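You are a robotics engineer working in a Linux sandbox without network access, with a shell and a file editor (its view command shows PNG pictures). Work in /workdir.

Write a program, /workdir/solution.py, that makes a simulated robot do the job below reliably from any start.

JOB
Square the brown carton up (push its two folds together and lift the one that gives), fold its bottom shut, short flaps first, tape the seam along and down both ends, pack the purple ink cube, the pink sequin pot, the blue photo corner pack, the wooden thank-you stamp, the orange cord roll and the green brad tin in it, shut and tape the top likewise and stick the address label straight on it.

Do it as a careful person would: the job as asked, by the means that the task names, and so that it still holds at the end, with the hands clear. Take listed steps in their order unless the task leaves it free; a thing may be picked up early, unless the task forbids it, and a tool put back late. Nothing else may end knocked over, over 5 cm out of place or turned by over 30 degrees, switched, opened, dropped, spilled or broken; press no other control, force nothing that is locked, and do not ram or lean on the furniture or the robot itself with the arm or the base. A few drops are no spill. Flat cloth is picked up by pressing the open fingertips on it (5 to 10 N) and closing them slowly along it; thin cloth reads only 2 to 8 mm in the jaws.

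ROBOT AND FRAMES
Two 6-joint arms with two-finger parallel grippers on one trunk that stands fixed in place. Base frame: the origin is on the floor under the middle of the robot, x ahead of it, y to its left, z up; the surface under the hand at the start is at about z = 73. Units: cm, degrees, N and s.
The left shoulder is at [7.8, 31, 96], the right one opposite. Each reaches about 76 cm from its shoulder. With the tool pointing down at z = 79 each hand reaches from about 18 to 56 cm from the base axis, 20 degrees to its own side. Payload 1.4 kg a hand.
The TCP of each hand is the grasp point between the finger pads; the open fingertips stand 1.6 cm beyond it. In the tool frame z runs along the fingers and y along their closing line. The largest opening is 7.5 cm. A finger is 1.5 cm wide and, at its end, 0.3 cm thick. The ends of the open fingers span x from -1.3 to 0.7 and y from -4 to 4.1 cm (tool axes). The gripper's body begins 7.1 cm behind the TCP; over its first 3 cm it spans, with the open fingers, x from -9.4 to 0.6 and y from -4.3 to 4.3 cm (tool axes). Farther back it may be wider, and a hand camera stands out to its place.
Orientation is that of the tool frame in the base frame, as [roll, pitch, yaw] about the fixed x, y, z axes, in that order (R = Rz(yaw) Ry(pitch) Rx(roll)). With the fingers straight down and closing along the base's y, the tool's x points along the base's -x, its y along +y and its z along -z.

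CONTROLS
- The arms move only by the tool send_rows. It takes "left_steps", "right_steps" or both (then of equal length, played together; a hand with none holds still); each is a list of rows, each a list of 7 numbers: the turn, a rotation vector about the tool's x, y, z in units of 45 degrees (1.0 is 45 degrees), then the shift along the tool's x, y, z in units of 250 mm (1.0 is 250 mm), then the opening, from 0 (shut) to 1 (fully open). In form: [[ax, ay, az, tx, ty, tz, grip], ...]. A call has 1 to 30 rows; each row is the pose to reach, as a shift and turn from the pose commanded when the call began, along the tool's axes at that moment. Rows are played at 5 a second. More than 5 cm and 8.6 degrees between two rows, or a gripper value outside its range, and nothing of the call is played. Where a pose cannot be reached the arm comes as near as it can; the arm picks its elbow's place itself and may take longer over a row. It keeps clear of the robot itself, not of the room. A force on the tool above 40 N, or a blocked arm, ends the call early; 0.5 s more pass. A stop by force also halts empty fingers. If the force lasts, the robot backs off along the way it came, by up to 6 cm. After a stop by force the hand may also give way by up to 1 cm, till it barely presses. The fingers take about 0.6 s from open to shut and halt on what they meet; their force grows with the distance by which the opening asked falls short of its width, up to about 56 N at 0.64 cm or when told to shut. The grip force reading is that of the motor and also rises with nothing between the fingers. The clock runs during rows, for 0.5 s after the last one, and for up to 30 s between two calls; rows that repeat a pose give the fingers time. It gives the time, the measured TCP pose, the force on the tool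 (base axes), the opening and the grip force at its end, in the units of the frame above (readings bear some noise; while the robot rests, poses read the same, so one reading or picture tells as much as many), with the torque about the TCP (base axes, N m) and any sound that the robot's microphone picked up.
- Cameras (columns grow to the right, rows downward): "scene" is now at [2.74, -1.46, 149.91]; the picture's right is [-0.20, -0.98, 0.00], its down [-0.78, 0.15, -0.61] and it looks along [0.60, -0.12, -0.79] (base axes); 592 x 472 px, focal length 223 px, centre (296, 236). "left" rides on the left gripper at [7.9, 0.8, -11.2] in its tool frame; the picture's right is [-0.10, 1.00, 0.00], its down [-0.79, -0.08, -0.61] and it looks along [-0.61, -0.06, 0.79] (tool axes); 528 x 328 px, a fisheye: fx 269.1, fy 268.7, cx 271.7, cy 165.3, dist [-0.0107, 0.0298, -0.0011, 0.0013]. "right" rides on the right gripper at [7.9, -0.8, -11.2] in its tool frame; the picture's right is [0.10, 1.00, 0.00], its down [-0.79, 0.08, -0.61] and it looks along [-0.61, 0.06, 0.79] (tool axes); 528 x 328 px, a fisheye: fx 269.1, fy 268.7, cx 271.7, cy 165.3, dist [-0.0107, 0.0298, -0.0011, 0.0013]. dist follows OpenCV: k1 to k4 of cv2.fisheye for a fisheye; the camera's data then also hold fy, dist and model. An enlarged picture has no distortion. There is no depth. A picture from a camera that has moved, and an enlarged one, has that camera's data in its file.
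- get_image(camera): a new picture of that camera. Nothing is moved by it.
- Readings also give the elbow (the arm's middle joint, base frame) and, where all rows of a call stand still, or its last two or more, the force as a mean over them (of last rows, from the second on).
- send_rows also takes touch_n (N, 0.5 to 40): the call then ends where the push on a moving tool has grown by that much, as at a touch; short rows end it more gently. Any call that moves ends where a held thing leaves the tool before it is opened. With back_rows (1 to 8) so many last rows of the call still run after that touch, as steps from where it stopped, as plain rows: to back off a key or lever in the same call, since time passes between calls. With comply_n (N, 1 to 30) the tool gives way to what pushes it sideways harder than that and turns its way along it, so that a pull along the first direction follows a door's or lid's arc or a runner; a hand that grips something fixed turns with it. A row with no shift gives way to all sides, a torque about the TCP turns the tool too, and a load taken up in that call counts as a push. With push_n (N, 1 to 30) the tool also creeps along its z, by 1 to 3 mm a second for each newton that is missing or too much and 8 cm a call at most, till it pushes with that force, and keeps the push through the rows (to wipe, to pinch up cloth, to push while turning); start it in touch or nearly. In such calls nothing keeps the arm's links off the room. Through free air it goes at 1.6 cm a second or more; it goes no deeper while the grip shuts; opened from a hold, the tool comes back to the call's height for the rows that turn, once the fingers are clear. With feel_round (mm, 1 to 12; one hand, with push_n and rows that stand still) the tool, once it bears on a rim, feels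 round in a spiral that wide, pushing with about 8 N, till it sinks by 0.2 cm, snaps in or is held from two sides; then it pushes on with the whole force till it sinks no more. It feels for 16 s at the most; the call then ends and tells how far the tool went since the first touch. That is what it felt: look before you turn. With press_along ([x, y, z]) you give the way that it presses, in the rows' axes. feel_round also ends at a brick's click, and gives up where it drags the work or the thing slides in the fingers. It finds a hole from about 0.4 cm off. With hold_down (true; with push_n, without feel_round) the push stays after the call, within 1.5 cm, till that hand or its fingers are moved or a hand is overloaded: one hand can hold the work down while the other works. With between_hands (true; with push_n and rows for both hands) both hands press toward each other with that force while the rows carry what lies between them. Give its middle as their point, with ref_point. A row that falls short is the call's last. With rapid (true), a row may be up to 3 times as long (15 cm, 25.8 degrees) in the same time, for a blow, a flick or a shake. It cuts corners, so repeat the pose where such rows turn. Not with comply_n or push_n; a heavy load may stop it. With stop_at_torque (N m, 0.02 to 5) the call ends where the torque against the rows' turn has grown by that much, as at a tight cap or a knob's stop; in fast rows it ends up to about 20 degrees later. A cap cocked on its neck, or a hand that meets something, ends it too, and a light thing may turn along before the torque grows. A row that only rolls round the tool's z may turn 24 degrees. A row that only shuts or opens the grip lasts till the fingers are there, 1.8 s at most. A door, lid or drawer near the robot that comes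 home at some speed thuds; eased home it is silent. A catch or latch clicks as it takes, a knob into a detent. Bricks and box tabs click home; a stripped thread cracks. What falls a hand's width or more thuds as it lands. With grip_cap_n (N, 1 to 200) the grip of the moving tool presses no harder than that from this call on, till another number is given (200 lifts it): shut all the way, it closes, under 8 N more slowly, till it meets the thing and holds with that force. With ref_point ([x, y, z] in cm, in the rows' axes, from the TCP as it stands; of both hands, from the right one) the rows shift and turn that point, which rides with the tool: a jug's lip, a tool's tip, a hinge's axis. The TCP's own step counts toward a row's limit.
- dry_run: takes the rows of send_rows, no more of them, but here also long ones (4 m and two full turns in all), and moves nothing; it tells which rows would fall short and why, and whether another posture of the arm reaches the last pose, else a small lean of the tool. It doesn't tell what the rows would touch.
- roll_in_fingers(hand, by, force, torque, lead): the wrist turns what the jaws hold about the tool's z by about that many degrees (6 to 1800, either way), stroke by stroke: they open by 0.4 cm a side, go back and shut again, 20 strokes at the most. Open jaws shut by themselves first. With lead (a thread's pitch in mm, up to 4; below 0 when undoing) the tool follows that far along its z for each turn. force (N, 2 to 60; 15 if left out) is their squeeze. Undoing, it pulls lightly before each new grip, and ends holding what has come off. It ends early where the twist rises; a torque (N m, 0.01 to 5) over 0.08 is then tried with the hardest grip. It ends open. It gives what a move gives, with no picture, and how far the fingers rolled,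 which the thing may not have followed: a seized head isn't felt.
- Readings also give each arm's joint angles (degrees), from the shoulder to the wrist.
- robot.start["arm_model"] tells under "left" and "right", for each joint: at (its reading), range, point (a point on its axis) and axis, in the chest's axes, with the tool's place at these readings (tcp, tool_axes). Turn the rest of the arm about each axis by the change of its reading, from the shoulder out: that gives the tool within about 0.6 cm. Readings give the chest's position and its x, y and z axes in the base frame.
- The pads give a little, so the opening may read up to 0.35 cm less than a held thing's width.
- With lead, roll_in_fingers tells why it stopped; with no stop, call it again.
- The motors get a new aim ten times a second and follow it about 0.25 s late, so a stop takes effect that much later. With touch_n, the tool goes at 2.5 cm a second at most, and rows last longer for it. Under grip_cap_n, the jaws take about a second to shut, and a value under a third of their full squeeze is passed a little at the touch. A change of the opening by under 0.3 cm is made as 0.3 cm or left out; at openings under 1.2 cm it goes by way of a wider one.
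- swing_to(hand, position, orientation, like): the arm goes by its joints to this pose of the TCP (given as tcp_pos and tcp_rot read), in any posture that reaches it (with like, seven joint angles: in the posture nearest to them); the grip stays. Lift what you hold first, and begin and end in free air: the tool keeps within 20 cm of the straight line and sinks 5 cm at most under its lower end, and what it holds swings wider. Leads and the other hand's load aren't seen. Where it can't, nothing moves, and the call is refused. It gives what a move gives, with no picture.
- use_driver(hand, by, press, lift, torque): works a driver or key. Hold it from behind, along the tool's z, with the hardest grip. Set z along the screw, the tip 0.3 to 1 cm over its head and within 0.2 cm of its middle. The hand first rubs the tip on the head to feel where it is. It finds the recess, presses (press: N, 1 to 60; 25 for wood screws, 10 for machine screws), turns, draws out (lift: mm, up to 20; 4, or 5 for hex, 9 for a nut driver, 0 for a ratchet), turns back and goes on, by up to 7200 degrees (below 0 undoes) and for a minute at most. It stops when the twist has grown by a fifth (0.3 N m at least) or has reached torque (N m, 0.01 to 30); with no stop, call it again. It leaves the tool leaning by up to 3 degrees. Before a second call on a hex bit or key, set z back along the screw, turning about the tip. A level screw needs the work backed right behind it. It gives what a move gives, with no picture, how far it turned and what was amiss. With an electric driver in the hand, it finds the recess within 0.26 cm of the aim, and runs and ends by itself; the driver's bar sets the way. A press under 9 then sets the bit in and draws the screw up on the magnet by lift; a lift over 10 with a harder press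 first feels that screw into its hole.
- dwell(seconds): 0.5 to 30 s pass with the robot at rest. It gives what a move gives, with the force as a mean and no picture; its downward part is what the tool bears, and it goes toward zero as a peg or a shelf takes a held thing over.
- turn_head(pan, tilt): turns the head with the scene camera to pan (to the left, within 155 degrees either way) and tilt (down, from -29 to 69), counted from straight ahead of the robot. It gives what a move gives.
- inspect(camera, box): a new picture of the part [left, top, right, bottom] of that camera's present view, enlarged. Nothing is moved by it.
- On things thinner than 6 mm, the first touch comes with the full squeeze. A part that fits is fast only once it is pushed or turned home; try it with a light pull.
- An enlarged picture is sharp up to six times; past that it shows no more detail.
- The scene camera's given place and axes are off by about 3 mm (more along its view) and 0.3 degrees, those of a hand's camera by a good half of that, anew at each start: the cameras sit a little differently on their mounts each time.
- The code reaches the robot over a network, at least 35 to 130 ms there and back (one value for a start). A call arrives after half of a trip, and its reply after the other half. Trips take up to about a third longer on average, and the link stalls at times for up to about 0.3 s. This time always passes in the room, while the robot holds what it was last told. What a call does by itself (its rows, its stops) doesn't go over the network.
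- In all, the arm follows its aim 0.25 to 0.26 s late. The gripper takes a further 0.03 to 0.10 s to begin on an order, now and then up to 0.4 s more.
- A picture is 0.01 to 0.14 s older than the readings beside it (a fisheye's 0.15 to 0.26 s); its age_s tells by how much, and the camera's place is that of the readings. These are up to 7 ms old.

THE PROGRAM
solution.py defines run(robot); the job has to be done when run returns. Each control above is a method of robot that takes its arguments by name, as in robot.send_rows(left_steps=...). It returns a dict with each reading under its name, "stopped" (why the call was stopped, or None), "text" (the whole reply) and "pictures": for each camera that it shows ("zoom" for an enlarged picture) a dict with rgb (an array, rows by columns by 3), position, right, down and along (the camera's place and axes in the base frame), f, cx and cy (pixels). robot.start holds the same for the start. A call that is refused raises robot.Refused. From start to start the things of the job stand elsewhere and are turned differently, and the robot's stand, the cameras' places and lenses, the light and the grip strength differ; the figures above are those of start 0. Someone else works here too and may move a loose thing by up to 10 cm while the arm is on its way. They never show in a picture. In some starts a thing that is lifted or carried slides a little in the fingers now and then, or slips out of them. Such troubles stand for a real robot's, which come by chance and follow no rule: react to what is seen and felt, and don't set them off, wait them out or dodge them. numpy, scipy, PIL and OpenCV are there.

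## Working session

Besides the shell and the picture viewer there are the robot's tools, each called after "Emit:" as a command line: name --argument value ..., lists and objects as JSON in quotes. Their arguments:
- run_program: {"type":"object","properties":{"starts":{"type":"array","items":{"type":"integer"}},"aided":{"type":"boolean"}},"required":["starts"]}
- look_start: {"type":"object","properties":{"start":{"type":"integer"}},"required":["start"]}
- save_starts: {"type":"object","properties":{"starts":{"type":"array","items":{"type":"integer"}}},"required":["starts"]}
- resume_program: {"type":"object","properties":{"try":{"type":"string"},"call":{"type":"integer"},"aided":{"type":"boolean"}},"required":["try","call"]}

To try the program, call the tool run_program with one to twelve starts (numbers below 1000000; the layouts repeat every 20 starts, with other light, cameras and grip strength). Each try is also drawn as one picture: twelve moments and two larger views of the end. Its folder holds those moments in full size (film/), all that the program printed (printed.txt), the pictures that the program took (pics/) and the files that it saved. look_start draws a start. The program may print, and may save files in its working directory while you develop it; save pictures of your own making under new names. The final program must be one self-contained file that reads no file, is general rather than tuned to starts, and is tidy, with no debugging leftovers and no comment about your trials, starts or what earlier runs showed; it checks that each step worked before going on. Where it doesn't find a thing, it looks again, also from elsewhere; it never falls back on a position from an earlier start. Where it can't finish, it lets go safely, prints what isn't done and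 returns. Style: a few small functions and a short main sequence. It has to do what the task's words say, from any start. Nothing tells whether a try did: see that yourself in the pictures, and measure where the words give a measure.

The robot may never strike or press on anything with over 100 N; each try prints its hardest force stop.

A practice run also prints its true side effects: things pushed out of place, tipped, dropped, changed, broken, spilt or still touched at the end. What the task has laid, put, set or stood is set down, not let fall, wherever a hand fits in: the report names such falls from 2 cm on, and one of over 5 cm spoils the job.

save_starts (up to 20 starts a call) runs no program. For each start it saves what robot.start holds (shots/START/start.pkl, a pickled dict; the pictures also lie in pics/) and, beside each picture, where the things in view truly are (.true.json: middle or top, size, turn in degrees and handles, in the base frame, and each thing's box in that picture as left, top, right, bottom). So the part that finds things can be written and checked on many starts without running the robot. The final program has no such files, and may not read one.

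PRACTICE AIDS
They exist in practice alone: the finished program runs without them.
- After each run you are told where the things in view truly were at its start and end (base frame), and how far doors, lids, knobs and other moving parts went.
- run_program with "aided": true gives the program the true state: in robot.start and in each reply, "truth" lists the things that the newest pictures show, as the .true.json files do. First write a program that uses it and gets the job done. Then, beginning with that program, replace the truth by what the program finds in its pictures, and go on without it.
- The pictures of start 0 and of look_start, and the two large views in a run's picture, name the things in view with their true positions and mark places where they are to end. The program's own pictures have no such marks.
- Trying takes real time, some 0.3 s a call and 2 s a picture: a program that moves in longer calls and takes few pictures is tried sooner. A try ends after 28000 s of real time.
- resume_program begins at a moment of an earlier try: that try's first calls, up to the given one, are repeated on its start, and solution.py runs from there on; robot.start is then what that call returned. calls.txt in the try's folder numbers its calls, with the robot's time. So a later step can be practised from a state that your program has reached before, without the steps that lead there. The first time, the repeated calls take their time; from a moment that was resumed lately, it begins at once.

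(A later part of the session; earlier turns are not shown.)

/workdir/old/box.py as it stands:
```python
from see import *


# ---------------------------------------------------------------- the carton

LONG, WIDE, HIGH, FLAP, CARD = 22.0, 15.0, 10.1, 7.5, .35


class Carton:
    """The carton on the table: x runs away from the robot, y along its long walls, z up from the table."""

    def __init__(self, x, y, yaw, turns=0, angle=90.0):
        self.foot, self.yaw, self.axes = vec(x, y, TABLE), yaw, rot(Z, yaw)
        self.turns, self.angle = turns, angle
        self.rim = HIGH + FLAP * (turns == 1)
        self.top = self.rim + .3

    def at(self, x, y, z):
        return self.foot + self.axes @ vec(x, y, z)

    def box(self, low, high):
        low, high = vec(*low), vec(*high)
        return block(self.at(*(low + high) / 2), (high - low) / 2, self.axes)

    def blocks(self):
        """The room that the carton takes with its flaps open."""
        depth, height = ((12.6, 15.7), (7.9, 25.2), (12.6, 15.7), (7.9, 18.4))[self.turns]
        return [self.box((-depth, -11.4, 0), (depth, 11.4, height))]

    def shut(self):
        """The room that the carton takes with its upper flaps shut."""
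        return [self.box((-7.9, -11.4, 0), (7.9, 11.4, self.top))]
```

```bash
cd /workdir; cat job.py
```

```text
from box import *


# ---------------------------------------------------------------- squaring the carton up

TIP = vec(-.25, 0, 1.6)
CORNER = vec(.5, 0, 1.6)
PAD = vec(.5, -3.75, 1.6)
FOLD_TIPS = {"left": CORNER, "right": PAD}


def placed(point, axes, at):
    """The tool pose that puts the tool's point `at` on this point."""
    return point - axes @ at, axes


def fold(angle, inward=0.0):
    """Where the right fold is, from the middle of the lowest wall, when the walls stand at this angle."""
    return vec(0, -LONG / 2 - (WIDE - inward) * cos(angle), CARD + (WIDE - inward) * sin(angle))


def take_folds(job):
    """Stand a fingertip beside each fold of the flat carton; the heights that they read on the table."""
    arms, carton, blocks = job.arms, job.carton, job.room.blocks()

    def left(x, lean, pitch, twist):
        axes = tool(carton.yaw + twist, -lean, pitch)
        return [placed(carton.at(x, y, 0), axes, CORNER) for y in (12.2, 11)]

    def right(x, lean, pitch):
        axes = tool(carton.yaw, lean, pitch)
        return [placed(carton.at(x, 0, 0) + carton.axes @ shift, axes, PAD) for shift in (-27.2 * Y, fold(90), fold(145))]

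    places = 0, -2, 2, -3.5, 3.5
    goals = {"left": (*left(*easiest("left", (places, (35, 28), (20, 30, 40, 50), (0, 12, 24)), left, 0, blocks,
                                     lambda x, lean, pitch, twist: twist / 3 + abs(x) * 2 - lean + abs(pitch - 30) / 5, room=2))[0], 0),
             "right": (*right(*easiest("right", (places, (20, 16, 12), (20, 30, 40, 50)), right, 1, blocks,
                                       lambda x, lean, pitch: abs(x) * 2 - lean * 2 + abs(pitch - 25) / 3))[0], 1)}
    for hand, (p, axes, grip) in goals.items():
        job.travel(hand, (p + 6 * Z, axes), grip)
    arms.play({hand: [(p + 1.3 * Z, axes)] for hand, (p, axes, _) in goals.items()}, 2)
    arms.settle({hand: (p + .9 * Z, axes) for hand, (p, axes, _) in goals.items()}, .25)
    return {hand: arms.touch_down(hand, at) for hand, at in FOLD_TIPS.items()}


def meet_folds(job, heights):
    """Bring the fingertips against the folds at these heights; the right hand's pose at the touch."""
    arms, along = job.arms, job.carton.axes @ Y

    def errors():
        return {hand: np.clip(heights[hand] - arms.point(hand, at)[2], -.5, 1) * Z for hand, at in FOLD_TIPS.items()}

    def lag():
        p, axes = arms.aim["right"]
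        return (p + axes @ PAD - arms.point("right", PAD)) @ along

    for _ in range(3):
        arms.shift(**errors())
    arms.shift(.5, left=-1.3 * along, right=.4 * along + errors()["right"])
    arms.shift(left=errors()["left"] - .5 * Z, right=.7 * errors()["right"])
    free = lag()
    for _ in range(10):
        arms.shift(right=.4 * along + .7 * errors()["right"] * (lag() - free < .25))
        note("meet", lag() - free, arms.point("right", PAD)[2] - heights["right"], arms.force("right"), arms.force("left"))
        if lag() - free > .6:
            break
    return arms.aim["right"][0] - (lag() - free) * along, arms.aim["right"][1]


def pushing(job, touch, angle, force):
    """The right hand's pose that pushes on its fold when the walls stand at this angle."""
    axes = job.carton.axes
    return braced("right", touch[0] + axes @ (fold(angle) - fold(2)), touch[1], (force * axes @ Y, PAD))


def pop_open(job, touch, force):
    """Push the folds together while lifting the right one; whether it gave."""
    arms = job.arms
    path = [pushing(job, touch, angle, np.interp(angle, (2, 6, 13, 21, 35, 55), (2, 7, force, force, 10, 5))) for angle in range(4, 65, 3)]
    for part in (path[:3], path[3:6], path[6:12], path[12:]):
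        arms.play({"right": part}, 1.5, 3)
        note(wall_angle(), TRUTH["brown carton inside"]["top"][2], arms.force("right"), arms.force("left"), arms.point("right", PAD)[2])
    span = np.linalg.norm(arms.point("right", PAD) - arms.point("left", CORNER))
    note("span", span)
    if span < 34.5 and arms.force("right") @ job.carton.axes @ Y < -1:
        return True
    arms.play({"right": [pushing(job, touch, angle, force) for angle, force in ((40, 2), (20, 3), (8, 3), (6, -1))]}, 1.5, 3)
    return False


def lean_over(job, carton, start, end):
    """With a fingertip bearing on the top of the lying carton, lean its walls from start to end and let them back."""
    arms, step = job.arms, 4.5 * np.sign(end - start)
    axes, lowest = arms.aim["right"][1], arms.point("right", PAD)[2] - WIDE * (sin(start) - sin(end))
    way_back = []
    for angle in np.arange(start, end + 3 * step, step):
        wall = carton.axes @ vec(0, -cos(angle), sin(angle))
        way_back.insert(0, (arms.aim["right"][0] + wall * (1 + abs(end - angle) / 40), axes))
        easing = np.clip((arms.force("right") @ wall - 7) / 25, -.2, .5)
        arms.shift(right=carton.axes @ (fold(angle + step) - fold(angle)) + easing * wall)
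        note("lean", angle + step, wall_angle(), arms.force("right"), arms.point("right", PAD)[2] - lowest)
        if arms.point("right", PAD)[2] < lowest + .35:
            break
    arms.call("dwell", seconds=20)
    state()
    arms.play({"right": way_back + [(way_back[-1][0] + 4 * Z, axes)]}, 1.5)


def square_up(job):
    arms = job.arms
    carton = job.carton
    x, floor = take_folds(job, carton)
    pushing = pop_open(job, carton, floor, .8)
    if not pushing:
        raise Failed("the carton does not open")
    along = carton.axes @ Y
    slide = np.clip(carton.at(0, 11, 0)[1] + 12, 0, 10)
    arms.play({"right": [pushing(66, .8)], "left": [(arms.aim["left"][0] + 2 * Z, arms.aim["left"][1])]}, 1.5)
    note(floor, arms.pose("left")[0], arms.aim["left"][0]); state()
    foot, axes = arms.aim["left"]
    paths = {"left": [], "right": []}
    for t in np.linspace(0, 1, 9)[1:]:
        p, turned = pushing(66 + 32 * t, .8 - .4 * t)
        paths["right"].append((p - slide * t * along - .3 * t * Z, turned))
        paths["left"].append((foot - slide * t * along + t * Z, axes))
    arms.play(paths)
    show(arms, "98", "right", at=PAD); state()
    for _ in range(4):
        if arms.force("right")[2] < 5:
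            arms.shift(right=-.25 * Z)
    show(arms, "press", "right", at=PAD); state()
    arms.shift(left=axes @ vec(0, 0, -8) + 6 * Z)
    job.carton = Carton(*carton.at(0, -slide, 0)[:2], carton.yaw, LYING)
    job.park("left")
    state()
    lean_over(job, carton, 95, 134)
    job.park("right")
    job.locate(job.carton)


# ---------------------------------------------------------------- turning the carton over

HEEL = vec(-1, 0, 1.6)
MIDDLE = {BOTTOM_UP: FLAP + HIGH / 2, LYING_TAPED: CARD + WIDE / 2, UPRIGHT: (CARD + HIGH) / 2}
SQUEEZE = 9.0


def cone(spread, swing):
    """A tool that points to the right, but for a spread toward ahead (swing 0) or down (swing 90)."""
    slant = vec(cos(swing), 0, -sin(swing))
    z, x = sin(spread) * slant - cos(spread) * Y, cos(spread) * slant + sin(spread) * Y
    return np.column_stack([x, np.cross(z, x), z])


def stand_up(job, goal):
    """Pinch the upper flap of the carton's open end, lift it, and roll the carton onto its other end as goal."""
    arms, carton, blocks = job.arms, job.carton, job.room.blocks()
    height, depth = 1.5 * CARD + WIDE, MIDDLE[goal.stance] + HIGH / 2
    first = carton.at(-HIGH / 2, 0, height)
    rolling = [goal.at(*(rot(Y, tilt) @ vec(-depth, 0, height) - (WIDE / 2 + CARD) * X)) for tilt in (65, 72, 78, 84, 90)]
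    top = TABLE + np.hypot(depth, height) + 1.3
    hinges = [first]
    for t, rise in ((.15, .4), (.3, .75), (.5, 1), (.75, 1), (1, .9)):
        hinges.append((first + (rolling[0] - first) * t) * (1, 1, 0) + Z * (first[2] + (top - first[2]) * rise))
    hinges += rolling
    yaws = np.interp(range(11), (0, 5), (carton.yaw, goal.yaw))

    def poses(spread, swing, y):
        swings = np.interp(range(11), (0, 2, 5, 6, 10), (swing, swing + 5, 76, 77, 86))
        path = [placed(hinge + rot(Z, yaw) @ (rot(Y, angle) @ vec(-4.3, y, 0)), rot(Z, yaw) @ cone(spread, angle), TIP)
                for hinge, yaw, angle in zip(hinges, yaws, swings)]
        edge, slant = carton.at(-HIGH / 2 - FLAP, y, height + .7), carton.axes @ rot(Y, swing) @ X
        return [placed(edge + deep * slant, path[0][1], TIP) for deep in (-3, 3.2)] + path

    path = poses(*easiest("left", ((40, 50, 60, 70), (20, 28, 36), (0, 2.5, 5)), poses, .8, blocks,
                          lambda spread, swing, y: abs(spread - 50) / 5 + swing / 2 + y))
    job.travel("left", path[0], .8)
    arms.settle({"left": path[0]}, .3)
    sag = arms.aim["left"][0] - path[0][0]
    path = [(p + sag, axes) for p, axes in path]
    arms.play({"left": path[1:2]}, 1.5)
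    arms.play({"left": [(*path[1], .4), (*path[2], .1), (*path[2], 0), (*path[2], 0)]}, 1)
    note(arms.opening("left")); state()
    for part in (path[3:5], path[5:8], path[8:9], path[9:]):
        arms.play({"left": part}, 1.5, 4)
        note(arms.force("left")); state()
    p, axes = path[-1]
    arms.play({"left": [(p, axes, .5), (p + goal.axes @ vec(-.8, 0, .6), axes, .9),
                        (p + goal.axes @ vec(-1, 1, 1.2), axes, .9), (p + goal.axes @ vec(-.8, 4, 6), axes, .9)]}, 1.5)
    state()
    job.carton = goal
    job.park("left")
    job.locate(goal)


def quarter_turn(job, goal):
    """Take the taped carton between two fingertips, off its middle, so that it swings over as it is lifted."""
    arms, carton, blocks = job.arms, job.carton, job.room.blocks()
    spot = vec(-4.5, 0, -.2) if carton.stance == BOTTOM_UP else vec(-4, 0, -.2)
    start, end = carton.at(*spot + MIDDLE[carton.stance] * Z), goal.at(*rot(Y, 90) @ spot + MIDDLE[goal.stance] * Z)
    top = TABLE + np.hypot(start[2] - TABLE, end[2] - TABLE) + 1.8
    way = [start, start + 1.5 * Z, start * (1, 1, 0) + (top - 2) * Z]
    way += [(start + (end - 5 * goal.axes @ X - start) * t) * (1, 1, 0) + top * Z for t in (.2, .6, 1)]
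    way += [end + goal.axes @ vec(x, 0, z) for x, z in ((-3, top - 2 - end[2]), (-1, 2), (-.4, 1), (0, .4), (0, -.2))]
    frames = rot(Z, np.interp(range(len(way)), (2, 5), (carton.yaw, goal.yaw)))

    def holding(hand, depth, lean, pitch):
        return [placed(p + axes @ Y * SIDE[hand] * (LONG / 2 + CARD - depth), axes @ tool(0, -SIDE[hand] * lean, pitch),
                       CORNER if pitch > 0 else HEEL) for p, axes in zip(way, frames)]

    slants = {hand: easiest(hand, ((45, 55, 65), (-25, -12, 12, 25, 38, 50)), lambda *slant: holding(hand, 0, *slant) + holding(hand, -4, *slant),
                            0, blocks, lambda lean, pitch: abs(pitch) / 3 + abs(lean - 55) / 5) for hand in HANDS}

    def squeeze(depth, i, force):
        arms.play({hand: [braced(hand, *holding(hand, depth, *slants[hand])[i], (-SIDE[hand] * force * frames[i] @ Y, TIP))]
                   for hand in HANDS}, 1, 3)
        note(round(depth, 1), arms.force("left"), arms.force("right"), *[(arms.point(h, TIP) - way[i]) @ frames[i] for h in HANDS], brief(), *extra(arms.reading))
        return (arms.force("left") - arms.force("right")) @ frames[i] @ Y / 2

    for hand in HANDS:
        job.travel(hand, holding(hand, -4, *slants[hand])[0], 0)
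    squeeze(-1.5, 0, 0)
    for depth in np.arange(0, 2.1, .4):
        if squeeze(depth, 0, 2) > 3:
            break
    for i in (0, *range(len(way))):
        push = squeeze(depth, i, SQUEEZE)
        if push < 3 or i > 7 and (arms.force("left") + arms.force("right"))[2] > 7:
            break
        depth += np.clip((SQUEEZE - push) / 15, -.3, .3)
    squeeze(depth, i, 0)
    squeeze(-4, i, 0)
    job.carton = goal
    job.park()
    job.locate(goal)


def slide(job, goal):
    """Pinch the near long flap and slide the carton over the table to the goal."""
    arms = job.arms
    for _ in range(4):
        carton = job.carton
        if np.linalg.norm(carton.foot - goal.foot) < 2 and abs(carton.yaw - goal.yaw) < 5:
            return
        places = [Carton(*(carton.foot + (goal.foot - carton.foot) * t)[:2], carton.yaw + (goal.yaw - carton.yaw) * t, carton.stance)
                  for t in np.linspace(0, 1, 5)]

        def poses(lean, y):
            return [placed(place.at(-(WIDE + CARD) / 2, y, place.rim + FLAP + z), tool(place.yaw, -lean, 0, 90), TIP)
                    for place, z in zip([carton] + places + [goal], (3, *[-3] * 5, 3))]

        path = poses(*easiest("left", ((20, 30, 40), (0, 3, 6)), poses, .8, job.room.blocks(), lambda lean, y: lean / 5 + y))
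        job.travel("left", path[0], .8)
        arms.settle({"left": path[0]}, .3)
        sag = arms.aim["left"][0] - path[0][0]
        path = [(p + sag, axes) for p, axes in path]
        arms.play({"left": path[1:2]}, 1.5)
        arms.play({"left": [(*path[1], grip) for grip in (.5, .3, .15, 0, 0)]})
        arms.play({"left": path[2:-1]}, 1, 3)
        pinch = arms.point("left", TIP)
        arms.jaws(left=.6)
        arms.play({"left": path[-1:]}, 1.5)
        job.carton = goal
        job.park("left")
        job.locate(goal)
        note("PINCH", ((pinch - job.carton.foot) @ job.carton.axes)[0] + 7.675, "true", ((pinch - true_carton(goal.stance).foot) @ job.carton.axes)[0] + 7.675)
    raise Failed("the carton does not slide into place")


# ---------------------------------------------------------------- shutting an end

def on_flap(hinge, outward, angle, radius):
    """A point on the outer face of a flap that is folded by this angle."""
    return hinge + (CARD * cos(angle) - radius * sin(angle)) * outward + (radius * cos(angle) + CARD * sin(angle)) * Z


def fold_short_flaps(job):
    """Fold both short flaps in as far as they go and hold them there, so that they spring back to level."""
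    arms, carton, blocks = job.arms, job.carton, job.room.blocks()
    rim = carton.rim
    long_flaps = [carton.box((s * 7.7 - .2, -11, 0), (s * 7.7 + .2, 11, rim + FLAP)) for s in (1, -1)]

    def arc(hand, pitch, angles=(-18, 90, 135)):
        outward = SIDE[hand] * carton.axes @ Y
        axes = tool(carton.yaw, -30 * SIDE[hand], pitch, 90 * SIDE[hand])
        return [placed(on_flap(carton.at(0, SIDE[hand] * LONG / 2, rim - CARD), outward, angle, 5.6), axes, TIP) for angle in angles]

    pitch = {hand: easiest(hand, ((0, 4, 8, 12, 16),), lambda pitch: arc(hand, pitch), .6, blocks + long_flaps,
                           lambda pitch: pitch * 2, room=1)[0] for hand in HANDS}
    for hand in HANDS:
        job.travel(hand, arc(hand, pitch[hand], [-35])[0], .6)
    offsets = {hand: np.zeros(3) for hand in HANDS}
    for angle in (-20, -10, 0, 6, 12, 18, 24, 32, 40, 50, 60, 70, 80, 90, 100, 110, 118, 125, 130, 135, 140):
        arms.track({hand: arc(hand, pitch[hand], [angle])[0] for hand in HANDS}, dict.fromkeys(HANDS, TIP), offsets)
        if angle > 85 and angle % 10 == 0 and angle not in range(100, 135): note(angle, arms.force("left"), arms.force("right"), offsets["left"], offsets["right"]); state()
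        if max(np.linalg.norm(arms.force(hand)) for hand in HANDS) > 14:
            if angle < 120:
                raise Failed("the short flaps do not fold")
            break
    arms.call("dwell", seconds=20)
    arms.play({hand: arc(hand, pitch[hand], range(120, 29, -15)) for hand in HANDS}, 2)
    arms.shift(left=3 * Z, right=3 * Z)
    job.park()
    job.locate(carton.folded(HALF_SHUT))


def fold_long_flaps(job):
    """Fold both long flaps down by the fingers' sloping sides, and leave the fingers lying across the seam."""
    arms, carton = job.arms, job.carton

    def pose(hand, angle, axes, above=0):
        slope = min(26 if hand == "left" else 50, 90 - angle)
        x = (WIDE + CARD) / 2 - FLAP * sin(angle) + 2.1 * cos(slope)
        z = carton.top + FLAP * cos(angle) - 2.1 * sin(slope) + above
        return placed(carton.at(SIDE[hand] * x, SIDE[hand] * 2.5, z), axes, HEEL)

    def right(lean, pitch):
        return [pose("right", angle, tool(carton.yaw, lean, pitch), 3) for angle in (-10, 90)]

    axes = {"left": tool(carton.yaw, -48, 0, 180 + ROLL), "right": tool(carton.yaw, *easiest(
        "right", ((0, 8, 16), range(-8, 13, 4)), right, 0, job.room.blocks(), lambda lean, pitch: 2.5 * abs(pitch + 4) - lean))}

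    def poses(angle, above=0):
        return {hand: pose(hand, angle, axes[hand], above) for hand in HANDS}

    for hand, goal in poses(-10, 3).items():
        job.travel(hand, goal, 0)
    tips, offsets = dict.fromkeys(HANDS, HEEL), dict.fromkeys(HANDS, np.zeros(3))
    arms.track(poses(-10, 1.5), tips, offsets)
    for angle in (-10, -4, 1, 6, 11, 16, 21, 27, 34, 42, 50, 59, 68, 76, 83, 88, 90):
        before = dict(offsets)
        arms.track(poses(angle), tips, offsets)
        for hand in HANDS:
            if angle > (55 if hand == "left" else 0):
                flap = carton.axes @ vec(-SIDE[hand] * sin(angle), 0, cos(angle))
                excess = arms.force(hand) @ flap - np.interp(angle, (0, 10, 25, 60, 90), (3, 9, 9, 1, -1))
                easing = np.clip((excess - np.clip(excess, -2.5, 2.5)) / 14, -.25, .5)
                offsets[hand] = offsets[hand] + flap * (easing - (offsets[hand] - before[hand]) @ flap)
        note(angle, *[arms.force(h) @ carton.axes for h in HANDS], *[(arms.point(h, HEEL) - poses(angle)[h][0] - axes[h] @ HEEL) @ carton.axes for h in HANDS], brief())
        if max(np.linalg.norm(arms.force(hand)) for hand in HANDS) > 25:
            if angle < 80:
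                raise Failed("the long flaps do not fold")
            break
    job.carton = carton.folded(SHUT)
ROLL = 12 * np.sign((tool(0, -48, 0, 192) - tool(0, -48, 0, 180))[2] @ vec(-8.4, 0, -6.8))
```

```bash
cd /workdir; cat see.py box.py
```

```text
from cam import *


# ---------------------------------------------------------------- finding things

HUB, ROLLER, ROLLER_RADIUS = vec(3.7, .85, 5.3), vec(14.1, -5, 2.85), 1.25


def shades(picture):
    """Images of log brightness, warmth (red over blue) and greenness."""
    red, green, blue = np.log(cv2.GaussianBlur(picture["rgb"].astype(np.float32), (0, 0), .8) + 4).transpose(2, 0, 1)
    return green, red - blue, green - (red + blue) / 2


def sample(image, pixels):
    return ndimage.map_coordinates(image, np.moveaxis(pixels[..., ::-1], -1, 0), order=1, mode="nearest")


def search(score, guess, spread, first=4000, rounds=12):
    """The parameters near guess with the best score(parameters, coarseness), and that score."""
    random = np.random.default_rng(0)
    tried = guess + random.uniform(-1, 1, (first, len(guess))) * spread
    for coarseness in np.geomspace(1, .15, rounds):
        scores = score(tried, coarseness)
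        best = tried[np.argsort(-scores)[:20]]
        width = np.minimum(best.std(0), np.asarray(spread) * .2) + np.asarray(spread) * .01 * coarseness
        others = best[random.integers(0, 20, 300) * random.integers(0, 2, 300)]
        tried = np.concatenate([best, others + random.normal(size=others.shape) * width * random.random((300, 1)) * 2])
    return best[0], score(best[:1], .5)[0]


def contrast(picture, image, points, outward):
    """How clearly the image is higher inside an outline than outside, on average over the outline's points."""
    inner, outer = (sample(image, project(picture, points + s * outward)) for s in (-1, 1))
    return np.tanh(inner - outer).mean(-1)


def ring(first=0, last=345, count=24):
    return rot(Z, np.linspace(first, last, count)) @ X


def find_rectangle(picture, image, z, half, guess, spread, sides=(0, 1, 2, 3), band=1.6, first=12000):
    """(x, y, yaw) of a level rectangle that is higher in the image than its surroundings by 1, and how well it fits."""
    outward = np.repeat(vec(-X, Y, X, -Y)[list(sides)], 12, 0)
    outline = (outward + np.cross(Z, outward) * np.tile(np.linspace(-.9, .9, 12), len(sides))[:, None]) * (*half, 0)

    def score(poses, coarseness):
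        places, turns = np.column_stack([poses[:, :2], np.full(len(poses), z)])[:, None], rot(Z, -poses[:, 2])
        return contrast(picture, image, places + outline @ turns, band * coarseness * outward @ turns)

    return search(score, guess, spread, first)


def blobs(mask, least):
    """The pixels (column, row) of each connected part of the mask, the largest first."""
    labels, count = ndimage.label(ndimage.binary_opening(mask))
    sizes = np.bincount(labels.ravel(), minlength=2)[1:]
    return [np.argwhere(labels == i + 1)[:, ::-1].astype(float) for i in np.argsort(-sizes) if sizes[i] >= least]


def find_gun(picture):
    """Origin and axes of the tape gun on the table, from its teal hub and handle."""
    _, warmth, greenness = shades(picture)
    scale = picture["f"] / np.linalg.norm(at_height(picture, vec(296, 236), TABLE) - picture["position"])
    parts = blobs((warmth < -.55) & (greenness > .12), 6 * scale ** 2)
    for handle, hub in itertools.permutations(parts[:5], 2):
        outlines = [cv2.convexHull(at_height(picture, part, z)[:, :2].astype(np.float32))
                    for part, z in ((handle, TABLE + 3.0), (hub, TABLE + 5.4))]
        (middle, size, _), (centre, width, _) = (cv2.minAreaRect(outline) for outline in outlines)
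        span = vec(*centre, 0) - vec(*middle, 0)
        if max(size) > 12 and 5 < min(width) <= max(width) < 9 and 11 < np.linalg.norm(span) < 15:
            axes = rot(Z, heading(span) - 11.4)
            return vec(*centre, TABLE) - axes @ vec(3.7, .85, 0), axes
    raise Failed("the tape gun is not in view")


def fit_pose(picture, outlines, origin, axes, spread):
    """Origin and axes, near these, at which a thing's outlines (image, points, outward) fit best, and how well."""
    def moved(changes):
        return origin + changes[..., :3], Rotation.from_rotvec(changes[..., 3:], degrees=True).as_matrix() @ axes

    def score(changes, coarseness):
        origins, turned = moved(changes)
        turned = turned.transpose(0, 2, 1)
        fits = [contrast(picture, image, origins[:, None] + points @ turned, outward @ turned * coarseness)
                for image, points, outward in outlines]
        return np.mean(fits, 0) - ((changes / spread) ** 2).sum(1) * .009

    change, fit = search(score, np.zeros(6), spread, 12000, 24)
    note("pose", change, fit * 100)
    return *moved(change), fit


def find_held_gun(picture, origin, axes):
    """Origin and axes of the gun in the hand, which are near these, from the outlines of its hub, tape and roller."""
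    light, warmth, _ = shades(picture)
    rim = unit(np.cross((origin + axes @ ROLLER - picture["position"]) @ axes, Z))
    rim, span = rim * np.sign(rim[0]), np.linspace(vec(10.5, -.65, 2.85), vec(13, -5.55, 2.85), 10)
    outlines = [(warmth / .6, HUB + 3.85 * ring(), -ring())] * 2
    outlines += [(-light / .5, ROLLER + 2.45 * Z + 1.2 * ring(), ring()),
                 (warmth / .5, span + 2.42 * Z, Z[None]), (warmth / .5, span - 2.42 * Z, -Z[None]),
                 (warmth / .5, ROLLER + 1.27 * rim + np.linspace(-2, 2, 10)[:, None] * Z, rim[None])]
    origin, axes, fit = fit_pose(picture, outlines, origin, axes, (2.5, 2.5, 2.5, 5.5, 5.5, 5.5))
    if fit < .45:
        raise Failed("the tape gun is not seen in the hand")
    return origin, axes


def find_label(picture, guess, spread):
    """Middle and axes of the label on its feeder; x runs along the label, away from its free end."""
    (x, y, yaw), fit = find_rectangle(picture, shades(picture)[0] / .6, TABLE + 7.5, (5.7, 3.8), guess, spread, band=.9)
    if fit < .55:
        raise Failed("the label is not in view")
    return vec(x, y, TABLE + 7.5), rot(Z, yaw)


class Room:
    """The table and the things round the carton."""

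    def __init__(self, picture):
        light, warmth, _ = shades(picture)
        grid = np.stack(np.meshgrid(np.arange(15, 60, .25), np.arange(-70, 30), [TABLE], indexing="ij"), -1)[:, :, 0]
        profile = np.median(sample(light, project(picture, grid)), 1)
        self.edge = 16.3 + np.argmax(profile[4:] - profile[:-4]) / 4
        usual = np.percentile(sample(warmth, project(picture, grid[grid[:, 0, 0] > self.edge])), 40)
        self.gun = find_gun(picture)
        self.label = find_label(picture, vec(self.edge + 28, 12, 0), (14, 18, 35))
        (x, y, yaw), _ = find_rectangle(picture, -light / .6, TABLE + .8, (7.9, 11.6), vec(self.edge + 13, 16, 0), (12, 18, 90), first=24000)
        self.tray = block((x, y, TABLE), (7.9, 11.6, 1), rot(Z, yaw))
        coolness = np.maximum(usual + .03 - warmth, 0) / .12
        (x, y, yaw), _ = find_rectangle(picture, coolness, TABLE, (2, 21), vec(self.edge + 42, -18, 0), (12, 22, 30), (0, 0, 0, 1, 3), 1.2)
        leaning = rot(Z, yaw) @ rot(Y, 30)
        self.card = block(vec(x, y, TABLE) + leaning @ vec(-.1, 0, 13.8), (2, 22, 16), leaning)
        self.flat = find_rectangle(picture, warmth / .15, TABLE + .9, (12.6, 18.4), vec(self.edge + 18, -24, 0), (14, 18, 45))
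        self.packed = False

    def blocks(self):
        """What the arms have to keep clear of, but for the carton."""
        (label, along), (tray, half, across, _) = self.label, self.tray
        things = [block((self.edge + 50, 0, TABLE - 10), (51, 100, 10)), *BODY,
                  block((80, 66, 100), (50, 20, 50)), self.card,
                  block(label + along @ vec(2.6, 0, -3.8), (5.9, 6, 3.8), along), block(label, (5.7, 3.8, .1), along),
                  self.tray, block(tray, (6.1, 10, 1 if self.packed else 3.4), across)]
        if self.gun:
            origin, axes = self.gun
            things += [block(origin + axes @ vec(3.7, .85, 2.7), (5, 2.1, 2.8), axes @ rot(Z, a)) for a in (0, 45, 90, 135)]
            things += [block(origin + axes @ vec(-8.9, -1.7, 2.9), (6.5, 1.2, 1.7), axes),
                       block(origin + axes @ vec(12, -2.5, 2.8), (4.5, 1.5, 2.8), axes @ rot(Z, -55))]
        return things
from see import *


# ---------------------------------------------------------------- the carton

LONG, WIDE, HIGH, FLAP, CARD = 22.0, 15.0, 10.1, 7.5, .35
FLAT, LYING, BOTTOM_UP, LYING_TAPED, UPRIGHT = range(5)
OPEN, HALF_SHUT, SHUT = (0, 0, 0, 0), (0, 0, 90, 90), (90, 90, 90, 90)


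class Carton:
    """The carton on the table: x runs away from the robot, y along its long walls, z up from the table."""

    def __init__(self, x, y, yaw, stance, flaps=OPEN, skew=0.0):
        self.foot, self.yaw, self.axes = vec(x, y, TABLE), yaw, rot(Z, yaw)
        self.stance, self.flaps, self.skew, self.shut = stance, vec(*flaps), skew, min(flaps) > 60
        self.rim = HIGH + FLAP * (stance == BOTTOM_UP)
        self.top = self.rim + .3

    def folded(self, flaps):
        return Carton(*self.foot[:2], self.yaw, self.stance, flaps, self.skew)

    def at(self, x, y, z):
        return self.foot + self.axes @ vec(x, y, z)

    def box(self, low, high):
        low, high = vec(*low), vec(*high)
        return block(self.at(*(low + high) / 2), (high - low) / 2, self.axes)

    def blocks(self):
        """The room that the carton takes."""
        if self.stance == FLAT:
            return [self.box((-12.6, -26, 0), (12.6, 11, 1.2))]
        if self.stance in (LYING, LYING_TAPED):
            return [self.box((-12.6, -11.4, 0), (12.6 if self.stance == LYING else 5.4, 11.4, 15.7))]
        return [self.box((-7.9, -11.4, 0), (7.9, 11.4, self.top if self.shut else self.top + FLAP))]


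def panels(stance, shapes):
    """Corners of the four walls and their flaps, hinge first, for rows of (x, y, yaw, skew, four flap angles)."""
    outward, reach = vec(-X, X, Y, -Y), vec(WIDE, WIDE, LONG, LONG)[:, None] / 2 + CARD
    along = np.cross(Z, outward) * (reach[::-1] - .2)
    low = FLAP if stance in (LYING, BOTTOM_UP) else .2
    rim = np.broadcast_to(outward * reach + (low + HIGH) * Z, (len(shapes), 4, 3))
    flaps = FLAP * (cos(shapes[:, 4:, None]) * Z - sin(shapes[:, 4:, None]) * outward)
    quads = np.concatenate([np.stack([rim - along, rim + along, rim + along + way, rim - along + way], 2)
                            for way in (-(low + HIGH) * Z, flaps)], 1)
    quads[..., 1] += quads[..., 0] * sin(shapes[:, 3, None, None])
    if stance in (LYING, LYING_TAPED):
        quads = (quads - (low + HIGH / 2) * Z) @ rot(Y, 90) + (WIDE / 2 + CARD) * Z
    return quads @ rot(Z, -shapes[:, 2])[:, None] + (shapes[:, :3] * (1, 1, 0) + TABLE * Z)[:, None, None]


def in_sight(eye, points, quads):
    """Which points are hidden from the eye by none of the quadrangles."""
    sides = np.stack(np.broadcast_arrays((quads[:, 1] - quads[:, 0]), quads[:, 3] - quads[:, 0], unit(points - eye)[:, None]), -1)
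    u, v, depth = np.moveaxis((np.linalg.pinv(sides) @ (points[:, None] - quads[:, 0])[..., None])[..., 0], -1, 0)
    return ~((np.abs(u - .5) < .51) & (np.abs(v - .5) < .51) & (depth > .7)).any(1)


def find_carton(picture, guess, reach=12):
    """The squared carton near the guess, with its flap angles, and how well its edges fit the picture."""
    light, warmth, _ = shades(picture)
    eye, shape = picture["position"], vec(*guess.foot[:2], guess.yaw, 0, *guess.flaps)
    edges = [(panel, side, (side + 1) % 4, t) for panel in range(8) for side in range(4)
             if side or panel > 3 and guess.flaps[panel - 4] > 45
             for t in np.linspace(.12, .88, 4 if side % 2 else 9 - panel % 4 // 2 * 3)]

    def outline(shapes, chosen):
        quads, (panel, first, last) = panels(guess.stance, shapes), chosen[:, :3].T.astype(int)
        ways = quads[:, panel, last] - quads[:, panel, first]
        return quads[:, panel, first] + ways * chosen[:, 3:], ways

    for band, spread, count in ((1.6, (reach, reach, 3 * reach, 0, 0, 0, 0, 0), 3000), (.9, (1, 1, 4, 8, 20, 20, 20, 20), 1000)):
        chosen = np.array(edges)
        chosen = chosen[in_sight(eye, outline(shape[None], chosen)[0][0], panels(guess.stance, shape[None])[0])]

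        def score(shapes, coarseness):
            points, ways = outline(shapes, chosen)
            across = unit(np.cross(ways, points - eye)) * band * coarseness
            pixels = [project(picture, points + s * across) for s in (-1, 1)]
            steps = [(sample(image, pixels[0]) - sample(image, pixels[1])) / size for image, size in ((light, .5), (warmth, .15))]
            return np.tanh(np.hypot(*steps)).mean(1) - np.abs(shapes[:, 3:] - (0, *guess.flaps)).sum(1) * 3e-4

        shape, fit = search(score, shape, spread, count, 16)
    return Carton(*shape[:3], guess.stance, shape[4:], shape[3]), fit


# ---------------------------------------------------------------- what all steps share

class Job:
    """The arms, the head camera and what is known of the table."""

    def __init__(self, robot):
        self.arms = Arms(robot)
        for hand in HANDS:
            self.arms.travel(hand, forward(hand, PARK[hand])[:2], 1, [block((50, 0, TABLE - 10), (100, 100, 20))])
        self.eye = Eye(self.arms)
        self.room = Room(self.eye.look(corners(vec(48, -15, TABLE), (32, 55, 0))))
        (x, y, yaw), _ = self.room.flat
        self.carton = Carton(*(vec(x, y, 0) + WIDE / 2 * rot(Z, yaw) @ Y)[:2], yaw, FLAT)

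    def locate(self, guess, reach=12):
        """Find the squared carton near where it is thought to be."""
        picture = self.eye.look(corners(guess.at(0, 0, 11), (11 + reach / 2, 13 + reach / 2, 13)))
        self.carton, fit = find_carton(picture, guess, reach)
        seen(self, picture, guess, fit)
        return self.carton

    def locate_gun(self):
        self.room.gun = find_gun(self.eye.look(corners(self.room.gun[0] + 3 * Z, (24, 22, 3))))
        return self.room.gun

    def blocks(self):
        return self.room.blocks() + self.carton.blocks()

    def travel(self, hand, goal, grip, also=()):
        self.arms.travel(hand, goal, grip, self.blocks() + list(also))

    def park(self, *hands):
        for hand in hands or HANDS:
            goal = forward(hand, PARK[hand])[:2]
            if np.linalg.norm(self.arms.aim[hand][0] - goal[0]) > 1:
                self.travel(hand, goal, self.arms.grip[hand])

    def middle_place(self, stance):
        """Where both hands reach into the carton."""
        return Carton(max(41, self.room.edge + 9), -15.5, 0, stance)

    def taping_place(self, stance):
        """Where the right arm passes the left one with the gun."""
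        return Carton(max(42, self.room.edge + 11), -18.5, 37, stance, HALF_SHUT)

    def packing_place(self):
        """Where the right hand fits into the carton either way round."""
        return Carton(max(42, self.room.edge + 10), -25, 7, UPRIGHT)
```

```bash
cd /workdir; cat tape.py cal.py main.py
```

```text
from job import *


# ---------------------------------------------------------------- the tape gun

WORKING_GRIP, GRIP_PLACE = rot(Y, -18) @ DOWN @ rot(Z, 180), vec(-5.2, -1.7, 2.7)
GUN_PARTS = ((3.7, .85, 5.8), (13.5, -4.5, 2.8), (-10, -1.7, 1.8), (-14, -1.7, 1.8))
FIRST_TILT, FAR_TILT = 12, -44


def in_hand(point, grip=WORKING_GRIP):
    """A point of the gun in the frame of the tool that holds it."""
    return grip.T @ (point - GRIP_PLACE)


def at_gun(gun, grip):
    """The right hand's poses above the handle of a lying gun and round it."""
    origin, axes = gun
    return [(origin + axes @ (GRIP_PLACE - back * grip @ Z), axes @ grip) for back in (6, 0)]


def take_gun(job, grip):
    """Take the gun by its handle, close to the roll, and lift it."""
    arms = job.arms
    for _ in range(4):
        above, down = at_gun(job.locate_gun(), grip)
        job.travel("right", above, .8)
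        arms.settle({"right": above})
        arms.shift(1.5, right=down[0] - above[0])
        arms.jaws(right=0)
        note("gun", arms.opening("right"))
        if 1.8 < arms.opening("right") < 2.7 and arms.shift(1, right=4 * Z) and arms.shift(1.5, right=4 * Z):
            job.room.gun = None
            arms.load["right"] = [(*in_hand(vec(x, y, 2.85), grip), radius) for x, y, radius in GUN_PARTS]
            return
        arms.jaws(right=.8)
        arms.shift(right=5 * Z)
        job.park("right")
    raise Failed("the tape gun does not stay in the hand")


def lay_gun(job, grip, gun):
    arms = job.arms
    above, (p, axes) = at_gun(gun, grip)
    job.travel("right", (p + 8 * Z, axes), 0)
    arms.play({"right": [(p + 2 * Z, axes)]}, 1.5)
    arms.play({"right": [(p, axes)]}, .5)
    arms.jaws(right=.7)
    arms.play({"right": [above]}, 1.5)
    job.room.gun, arms.load["right"] = gun, ()
    job.park("right")


def move_gun(job, goal):
    """Set the gun elsewhere on the table, by a grip that leaves the wrist room to turn."""
    def poses(pitch):
        return at_gun(job.room.gun, tool(pitch=pitch)) + at_gun(goal, tool(pitch=pitch))

    grip = tool(pitch=easiest("right", ((18, 24, 30, 36),), poses, .8, job.blocks()[:1], lambda pitch: pitch / 3)[0])
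    take_gun(job, grip)
    lay_gun(job, grip, goal)


def gun_stand(job):
    """A free place where the wrist can take the gun by the working grip."""
    things = [job.room.card, *job.taping_place(LYING).blocks()]

    def gun(x, y, yaw):
        return vec(job.room.edge + x, y, TABLE), rot(Z, yaw)

    def poses(*place):
        return at_gun(gun(*place), WORKING_GRIP) + at_gun(gun(*place), tool(pitch=24))

    def crowding(*place):
        origin, axes = gun(*place)
        parts = np.array(GUN_PARTS)
        return max(0, 9 - clearance(origin + parts * (1, 1, 0) @ axes.T + 3 * Z, parts[:, 2], things)) * 8

    return gun(*easiest("right", (range(8, 21, 3), range(-64, -47, 2), range(25, 61, 5)), poses, .8, BODY, crowding))


# ---------------------------------------------------------------- taping

def press_top(job, spot, axes, grip, force):
    """Press the left fingertips on a spot of the shut carton's top."""
    arms, carton = job.arms, job.carton
    p, _ = placed(carton.at(*spot, carton.top), axes, CORNER)
    job.travel("left", (p + 3 * Z, axes), grip)
    arms.settle({"left": (p + 1.5 * Z, axes)})
    p, push = arms.aim["left"][0] - 1.5 * Z, 0
    if grip: pickle.dump(dict(pic=job.eye.look(corners(carton.at(0, 4, carton.top + 2), (9, 9, 4))), pose=arms.pose("left"), opening=arms.opening("left"), truth=TRUTH["_now"], carton=(*carton.foot[:2], carton.yaw, carton.stance)), open(f"straddle{CALLS[0]}.pkl", "wb"))
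    for _ in range(8):
        arms.play({"left": [braced("left", p, axes, (-push * Z, CORNER))]}, 1)
        note("press", push, arms.aim["left"][0] - p, arms.point("left", CORNER) - carton.at(*spot, carton.top), arms.force("left"), brief())
        if abs(arms.force("left")[2] - force) < 2:
            return
        push += np.clip(.7 * (force - arms.force("left")[2]), -5, 7)


def release(job, by):
    arms = job.arms
    p, axes = arms.pose("left")
    arms.play({"left": [(p + Z, axes), (p + by, axes)]}, 1.5)


def hold_seam(job):
    """While the right finger keeps the flaps down, set the left fingertips astride the seam; then free the right hand."""
    arms, carton = job.arms, job.carton
    release(job, carton.axes @ vec(0, 3, 5))

    def poses(twist, lean):
        return [placed(carton.at(0, 5.5, carton.top), tool(carton.yaw + twist, -lean, 0, 90), CORNER)]

    _, axes = poses(*easiest("left", ((0, 10, 20, 30), range(34, 63, 4)), poses, .35, job.blocks(), lambda twist, lean: twist / 3 + lean / 4))[0]
    press_top(job, (0, 5.5), axes, .35, 22)
    p, axes = arms.aim["right"]
    arms.play({"right": [(p + carton.axes @ vec(-1, -3, 4), rot(Y, -15) @ axes)]}, 1.5)
    job.park("right")
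    job.locate(job.carton, 2)


def gun_pose(carton, y, z, tilt, roller=in_hand(ROLLER), grip=WORKING_GRIP):
    """The right hand's pose for the roller's middle at y and z over the seam, the gun's nose tilted ahead."""
    axes = carton.axes @ rot(X, tilt) @ np.column_stack([-Z, -Y, -X]) @ grip
    return placed(carton.at(0, y, carton.top + z), axes, roller)


def steady(job):
    """Hold the carton down by its far flap, beside the way that the right arm takes to the left end."""
    carton = job.carton
    way = [gun_pose(carton, *station) for station in
           ((-2, 1.25, FIRST_TILT), (4, 1.25, -15), (10, 1.25, FAR_TILT), (13.5, 1.5, FAR_TILT), (12.6, -5, FAR_TILT), (12.6, -5, -28))]
    blocks = job.blocks() + [carton.box((-3, -11, 0), (3, 14, 30))] + arm_blocks("right", way, spare=4)

    def poses(y, azimuth, elevation, roll):
        return [placed(carton.at(5.5, y, carton.top + .2), tool(azimuth, 0, 90 - elevation, roll), TIP)]

    options = (3, 6, 8.5), range(-140, -49, 10), range(20, 61, 8), range(-180, 180, 30)
    best = easiest("left", options, poses, 0, blocks, lambda y, azimuth, elevation, roll: -elevation / 5 + y / 3, room=2)
    press_top(job, (5.5, best[0]), poses(*best)[0][1], 0, 18)


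class Roller:
    """The gun's roller, led along the seam with a chosen force, which the soft arm's stretch provides."""

    def __init__(self, job):
        self.job, self.arms = job, job.arms
        self.at, self.grip, self.sag, self.rips = in_hand(ROLLER), WORKING_GRIP, np.zeros(3), 0

    def look(self):
        """See where the gun truly is, for the wrist's readings are some degrees off."""
        p, axes = self.arms.pose("right")
        gun_axes = axes @ self.grip.T
        origin = p + axes @ self.at - gun_axes @ ROLLER
        picture = self.job.eye.look(corners(origin + gun_axes @ vec(7, -1, 2.85), (11, 9, 6), gun_axes))
        try:
            origin, gun_axes = find_held_gun(picture, origin, gun_axes)
        finally:
            seen_gun(self, picture, origin, gun_axes)
        self.at, self.grip = (origin + gun_axes @ ROLLER - p) @ axes, gun_axes.T @ axes

    def go(self, y, z, tilt, push=(0, 0), drag=(0, 0)):
        """Go to y and z over the seam; how far from there the roller came to rest, in the carton's axes."""
        arms, carton = self.arms, self.job.carton
        p, axes = gun_pose(carton, y, z, tilt, self.at, self.grip)
        push, drag = carton.axes @ vec(0, *push), carton.axes @ vec(0, *drag)
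        pose = braced("right", p + self.sag, axes, (push + drag, self.at), (4.2 * Z, in_hand(vec(2, .3, 2.85))))
        if not arms.play({"right": [pose]}, 1.2, 5):
            raise Failed("the tape gun was stopped")
        error = arms.point("right", self.at) - p - axes @ self.at
        across = push * (error @ push) / max(push @ push, 1e-6)
        if np.linalg.norm(across) < 1.5:
            self.sag = self.sag - np.clip(.6 * (error - across), -.5, .5)
        self.rips += arms.heard("rip")
        note(round(y, 1), round(z, 1), "err", error @ carton.axes, "true", true_roller(self), "F", ((arms.force("right") + 4.2 * Z) @ carton.axes).round(), *extra(arms.reading), brief()[:32])
        return error @ carton.axes


def tape_seam(job):
    """Run the gun up the right end, along the seam and down the left end, and cut the tape."""
    roller, end = Roller(job), LONG / 2 + CARD + ROLLER_RADIUS
    job.travel("right", gun_pose(job.carton, -14.5, 3, FIRST_TILT), 0)
    roller.go(-15, 2, FIRST_TILT)
    roller.look()
    for y, push in ((-15, 0), (-14, 0), (-end, 2), (-end, 5)):
        error = roller.go(y, -4.8, FIRST_TILT, (push, 0))
    roller.at = roller.at - error[1] * job.carton.axes @ Y @ job.arms.pose("right")[1]
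    for z in np.arange(-4.8, -.4, .8):
        roller.go(-end, z, FIRST_TILT, (6, 0))
    for y, z, push in ((-end, 0, (2, 0)), (-end, 2.8, (0, 0)), (-9.8, 2.8, (0, 0)), (-9.8, 1.25, (0, -3)), (-9.8, 1.25, (0, -7))):
        roller.go(y, z, FIRST_TILT, push, (.7, 0))
    for y in np.arange(-8.6, -1, 1.4):
        roller.go(y, 1.25, FIRST_TILT, (0, -7), (1.5, 0))
    release(job, job.carton.axes @ vec(0, 6, 5))
    steady(job)
    for y in np.arange(-.6, 10.5, 1.2):
        roller.go(y, 1.25, np.interp(y, (-2, 10), (FIRST_TILT, FAR_TILT)), (0, -7), (1.5, 0))
    for y, z, push in ((10.8, 1.25, (0, -2)), (11.5, 2.2, (0, 0)), (14, 2, (0, 0)), (14, -.7, (0, 0)), (end, -.7, (-3, 0)), (end, -.7, (-6, 0))):
        roller.go(y, z, FAR_TILT, push)
    for z in np.arange(-1.4, -5.1, -.7):
        roller.go(end, z, FAR_TILT, (-6, 0))
    for tilt in range(FAR_TILT + 4, -20, 4):
        roller.go(end, z, tilt, (-6, 0))
        if job.arms.heard("snap"):
            break
    for y, z in ((end + .5, z), (end + 3, z), (end + 3, 4)):
        roller.go(y, z, FAR_TILT + 6)
    release(job, job.carton.axes @ vec(3, 3, 4))
from label import *


# ---------------------------------------------------------------- learning where the hands truly are

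GRAIN = .15
Mark = collections.namedtuple("Mark", "point axes patch doubt")


def flattened(picture, middle, axes, half):
    """What the picture shows of a rectangle in the plane of the axes' x and y."""
    x, y = (np.arange(-int(size / GRAIN), int(size / GRAIN) + 1) * GRAIN for size in half)
    pixels = project(picture, middle + x[:, None] * axes[:, 0] + y[:, None, None] * axes[:, 1])
    return np.sqrt(np.float32(cv2.remap(cv2.GaussianBlur(picture["rgb"], (0, 0), .7), np.float32(pixels), None, cv2.INTER_LINEAR)))


def landmarks(job):
    """Telling patches of the card, the label, the flat carton and the items, as the head camera sees them."""
    room, marks = job.room, []

    def mark(picture, point, axes, doubt):
        marks.append(Mark(point, axes, flattened(picture, point, axes, (2, 2)), doubt * unit(point - picture["position"])))

    middle, _, axes, _ = room.card
    for middle, axes, half, count, doubt in ((middle - 2 * axes @ X, axes[:, [1, 2, 0]], (19, 12), 24, .7), (*room.label, (5.7, 3.8), 8, .15),
                                             (job.carton.at(0, -7.5, 1), job.carton.axes, (13.5, 19.5), 10, .4)):
        picture = job.eye.look(corners(middle, vec(*half, 0) + 3, axes))
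        green = flattened(picture, middle, axes, half)[..., 1].copy()
        for pixel in cv2.goodFeaturesToTrack(green, count, .02, 17, blockSize=9)[:, 0]:
            mark(picture, middle + axes[:, :2] @ (pixel * GRAIN - half), axes, doubt)
    picture = job.eye.look(corners(room.tray[0], (14, 14, 3)))
    for item in ITEMS:
        (x, y, _), _ = find_item(picture, item, room.tray[0], 11)
        mark(picture, vec(x, y, TABLE + .4 + item.size[2]), np.eye(3), .15)
    return marks


def sighting(picture, mark, doubt):
    """The pixel that shows the mark, within `doubt` radians of where it is expected, or None."""
    sight = mark.point - picture["position"]
    if unit(sight) @ picture["along"] < .5 or abs(unit(sight) @ mark.axes[:, 2]) < .35:
        return None
    reach = 2 + doubt * np.linalg.norm(sight)
    likeness = cv2.matchTemplate(flattened(picture, mark.point, mark.axes, (reach, reach)), mark.patch, cv2.TM_CCOEFF_NORMED)
    _, best, _, place = cv2.minMaxLoc(likeness)
    return project(picture, mark.point + mark.axes[:, :2] @ (vec(*place) - len(likeness) // 2) * GRAIN) if best > .72 else None


def survey_postures(job, hand, marks):
    """Very different postures near the work, in which the hand's camera faces many marks."""
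    q = np.random.default_rng(0).uniform((-25, 5, 30, -10, 25, -108), (68, 80, 130, 80, 150, 108), (30000, 6))
    p, axes, _ = forward(hand, q)
    near = (np.abs(p - (job.room.edge / 2 + 29, -8 + 12 * SIDE[hand], TABLE + 15)) < (12, 20, 7)).all(1)
    q, p, axes = q[near], p[near], axes[near]
    sights = unit(np.array([mark.point for mark in marks]) - (p + axes @ vec(7.9, 0, -11.2))[:, None]) @ axes
    facing = (sights @ unit(vec(-.45, 0, .89)) > .72) & (sights @ vec(-.79, 0, -.61) < .3)
    good = (facing.sum(1) > 11) & (inverse(hand, p, axes)[1] > 8) & (clearance(*balls(hand, q, 1), job.blocks()) > 5)
    q, chosen = q[good], [0]
    for _ in range(12):
        chosen.append(np.argmax(np.linalg.norm((q[:, None] - q[chosen]) * (1, 1, 1, 1, 1, .6), axis=-1).min(1)))
    return sorted(q[chosen[1:]], key=lambda q: q[5])


def fit_trim(hand, views, marks):
    """The trim that makes the hand camera's views (pose as read, picture) agree with the marks."""
    q = np.array([inverse(hand, *pose, AS_READ)[0] for pose, _ in views])
    camera, spread = carried(views[0][1], views[0][0], (0, np.eye(3))), vec(*[1] * 3, *[4] * 3, *[1.5] * 3, *[.17] * 6)
    points, doubts = (np.array([getattr(mark, name) for mark in marks]) for name in ("point", "doubt"))
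    unknowns = np.zeros(15 + len(marks))

    def mounts(unknowns):
        (p, axes, _), error = forward(hand, q, unknowns[:9] * spread[:9]), unknowns[9:15] * spread[9:]
        return p + axes @ error[:3], axes @ Rotation.from_rotvec(error[3:], degrees=True).as_matrix()

    def misses(unknowns):
        p, axes = mounts(unknowns)
        seen = np.einsum("ni,nij->nj", (points + doubts * unknowns[15:, None])[which] - p[view], axes[view])
        return project(camera, seen) - pixels

    def errors(unknowns):
        miss = misses(unknowns)
        return np.r_[(miss / (1 + (miss ** 2).sum(1, keepdims=True) / (doubt * 50) ** 2) ** .45).ravel() / 1.5, unknowns]

    for doubt in (.2, .08, .04):
        pictures = [carried(picture, pose, mount) for (pose, picture), *mount in zip(views, *mounts(unknowns))]
        found = [(i, j, pixel) for i, picture in enumerate(pictures) for j, mark in enumerate(marks)
                 if (pixel := sighting(picture, mark, doubt)) is not None]
        if len(found) < 30:
            raise Failed(f"the {hand} camera does not see the table")
        view, which, pixels = map(np.array, zip(*found))
        unknowns = optimize.least_squares(errors, unknowns, max_nfev=30).x
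    note("trim", hand, unknowns[:15] * spread, len(found), "good", np.bincount(view, np.linalg.norm(misses(unknowns), axis=1) < 2.5), np.median(np.linalg.norm(misses(unknowns), axis=1)))
    return unknowns[:9] * spread[:9]


def calibrate(job):
    """The joints read some degrees wrong: find out by how much, from what the hands' cameras see."""
    arms, marks = job.arms, landmarks(job)
    for hand in HANDS:
        views = []
        for q in survey_postures(job, hand, marks):
            job.travel(hand, forward(hand, q)[:2], 1)
            arms.call("dwell", seconds=.5)
            views.append((arms.read_pose(hand), arms.call("get_image", camera=hand)["pictures"][hand]))
        trim = fit_trim(hand, views, marks)
        arms.aim[hand], TRIM[hand] = retrimmed(hand, arms.aim[hand], TRIM[hand], trim), trim
        job.park(hand)
from cal import *


# ---------------------------------------------------------------- the job

def seal(job):
    """Shut the carton's upper end, short flaps first, and tape it."""
    stance = job.carton.stance
    stage("slide"); slide(job, job.middle_place(stance))
    stage("short"); fold_short_flaps(job)
    stage("slide"); slide(job, job.taping_place(stance))
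    stage("long"); fold_long_flaps(job)
    stage("hold"); hold_seam(job)
    stand = job.room.gun
    stage("gun"); take_gun(job, WORKING_GRIP)
    stage("tape"); tape_seam(job)
    stage("lay"); lay_gun(job, WORKING_GRIP, stand)
    job.park()
    job.locate(job.carton)


def turn_over(job):
    carton = job.carton
    stage("turn1"); quarter_turn(job, Carton(*carton.at(0, 3, 0)[:2], carton.yaw + 5, LYING_TAPED))
    stage("turn2"); quarter_turn(job, job.packing_place())


def pack_all(job):
    for item, slot in zip(ITEMS, SLOTS):
        stage(item.name); pack(job, item, slot)
    job.arms.play({hand: [job.arms.aim[hand]] for hand in HANDS}, grip_cap_n=200)
    job.room.packed = True
    job.locate(job.carton)


def whole(job):
    home = job.room.gun
    stage("square"); square_up(job)
    stage("stand"); stand_up(job, job.middle_place(BOTTOM_UP))
    stage("movegun"); move_gun(job, gun_stand(job))
    seal(job)
    turn_over(job)
    pack_all(job)
    seal(job)
    stage("label"); stick_label(job)
    stage("home"); move_gun(job, home)
    stage("end")
```

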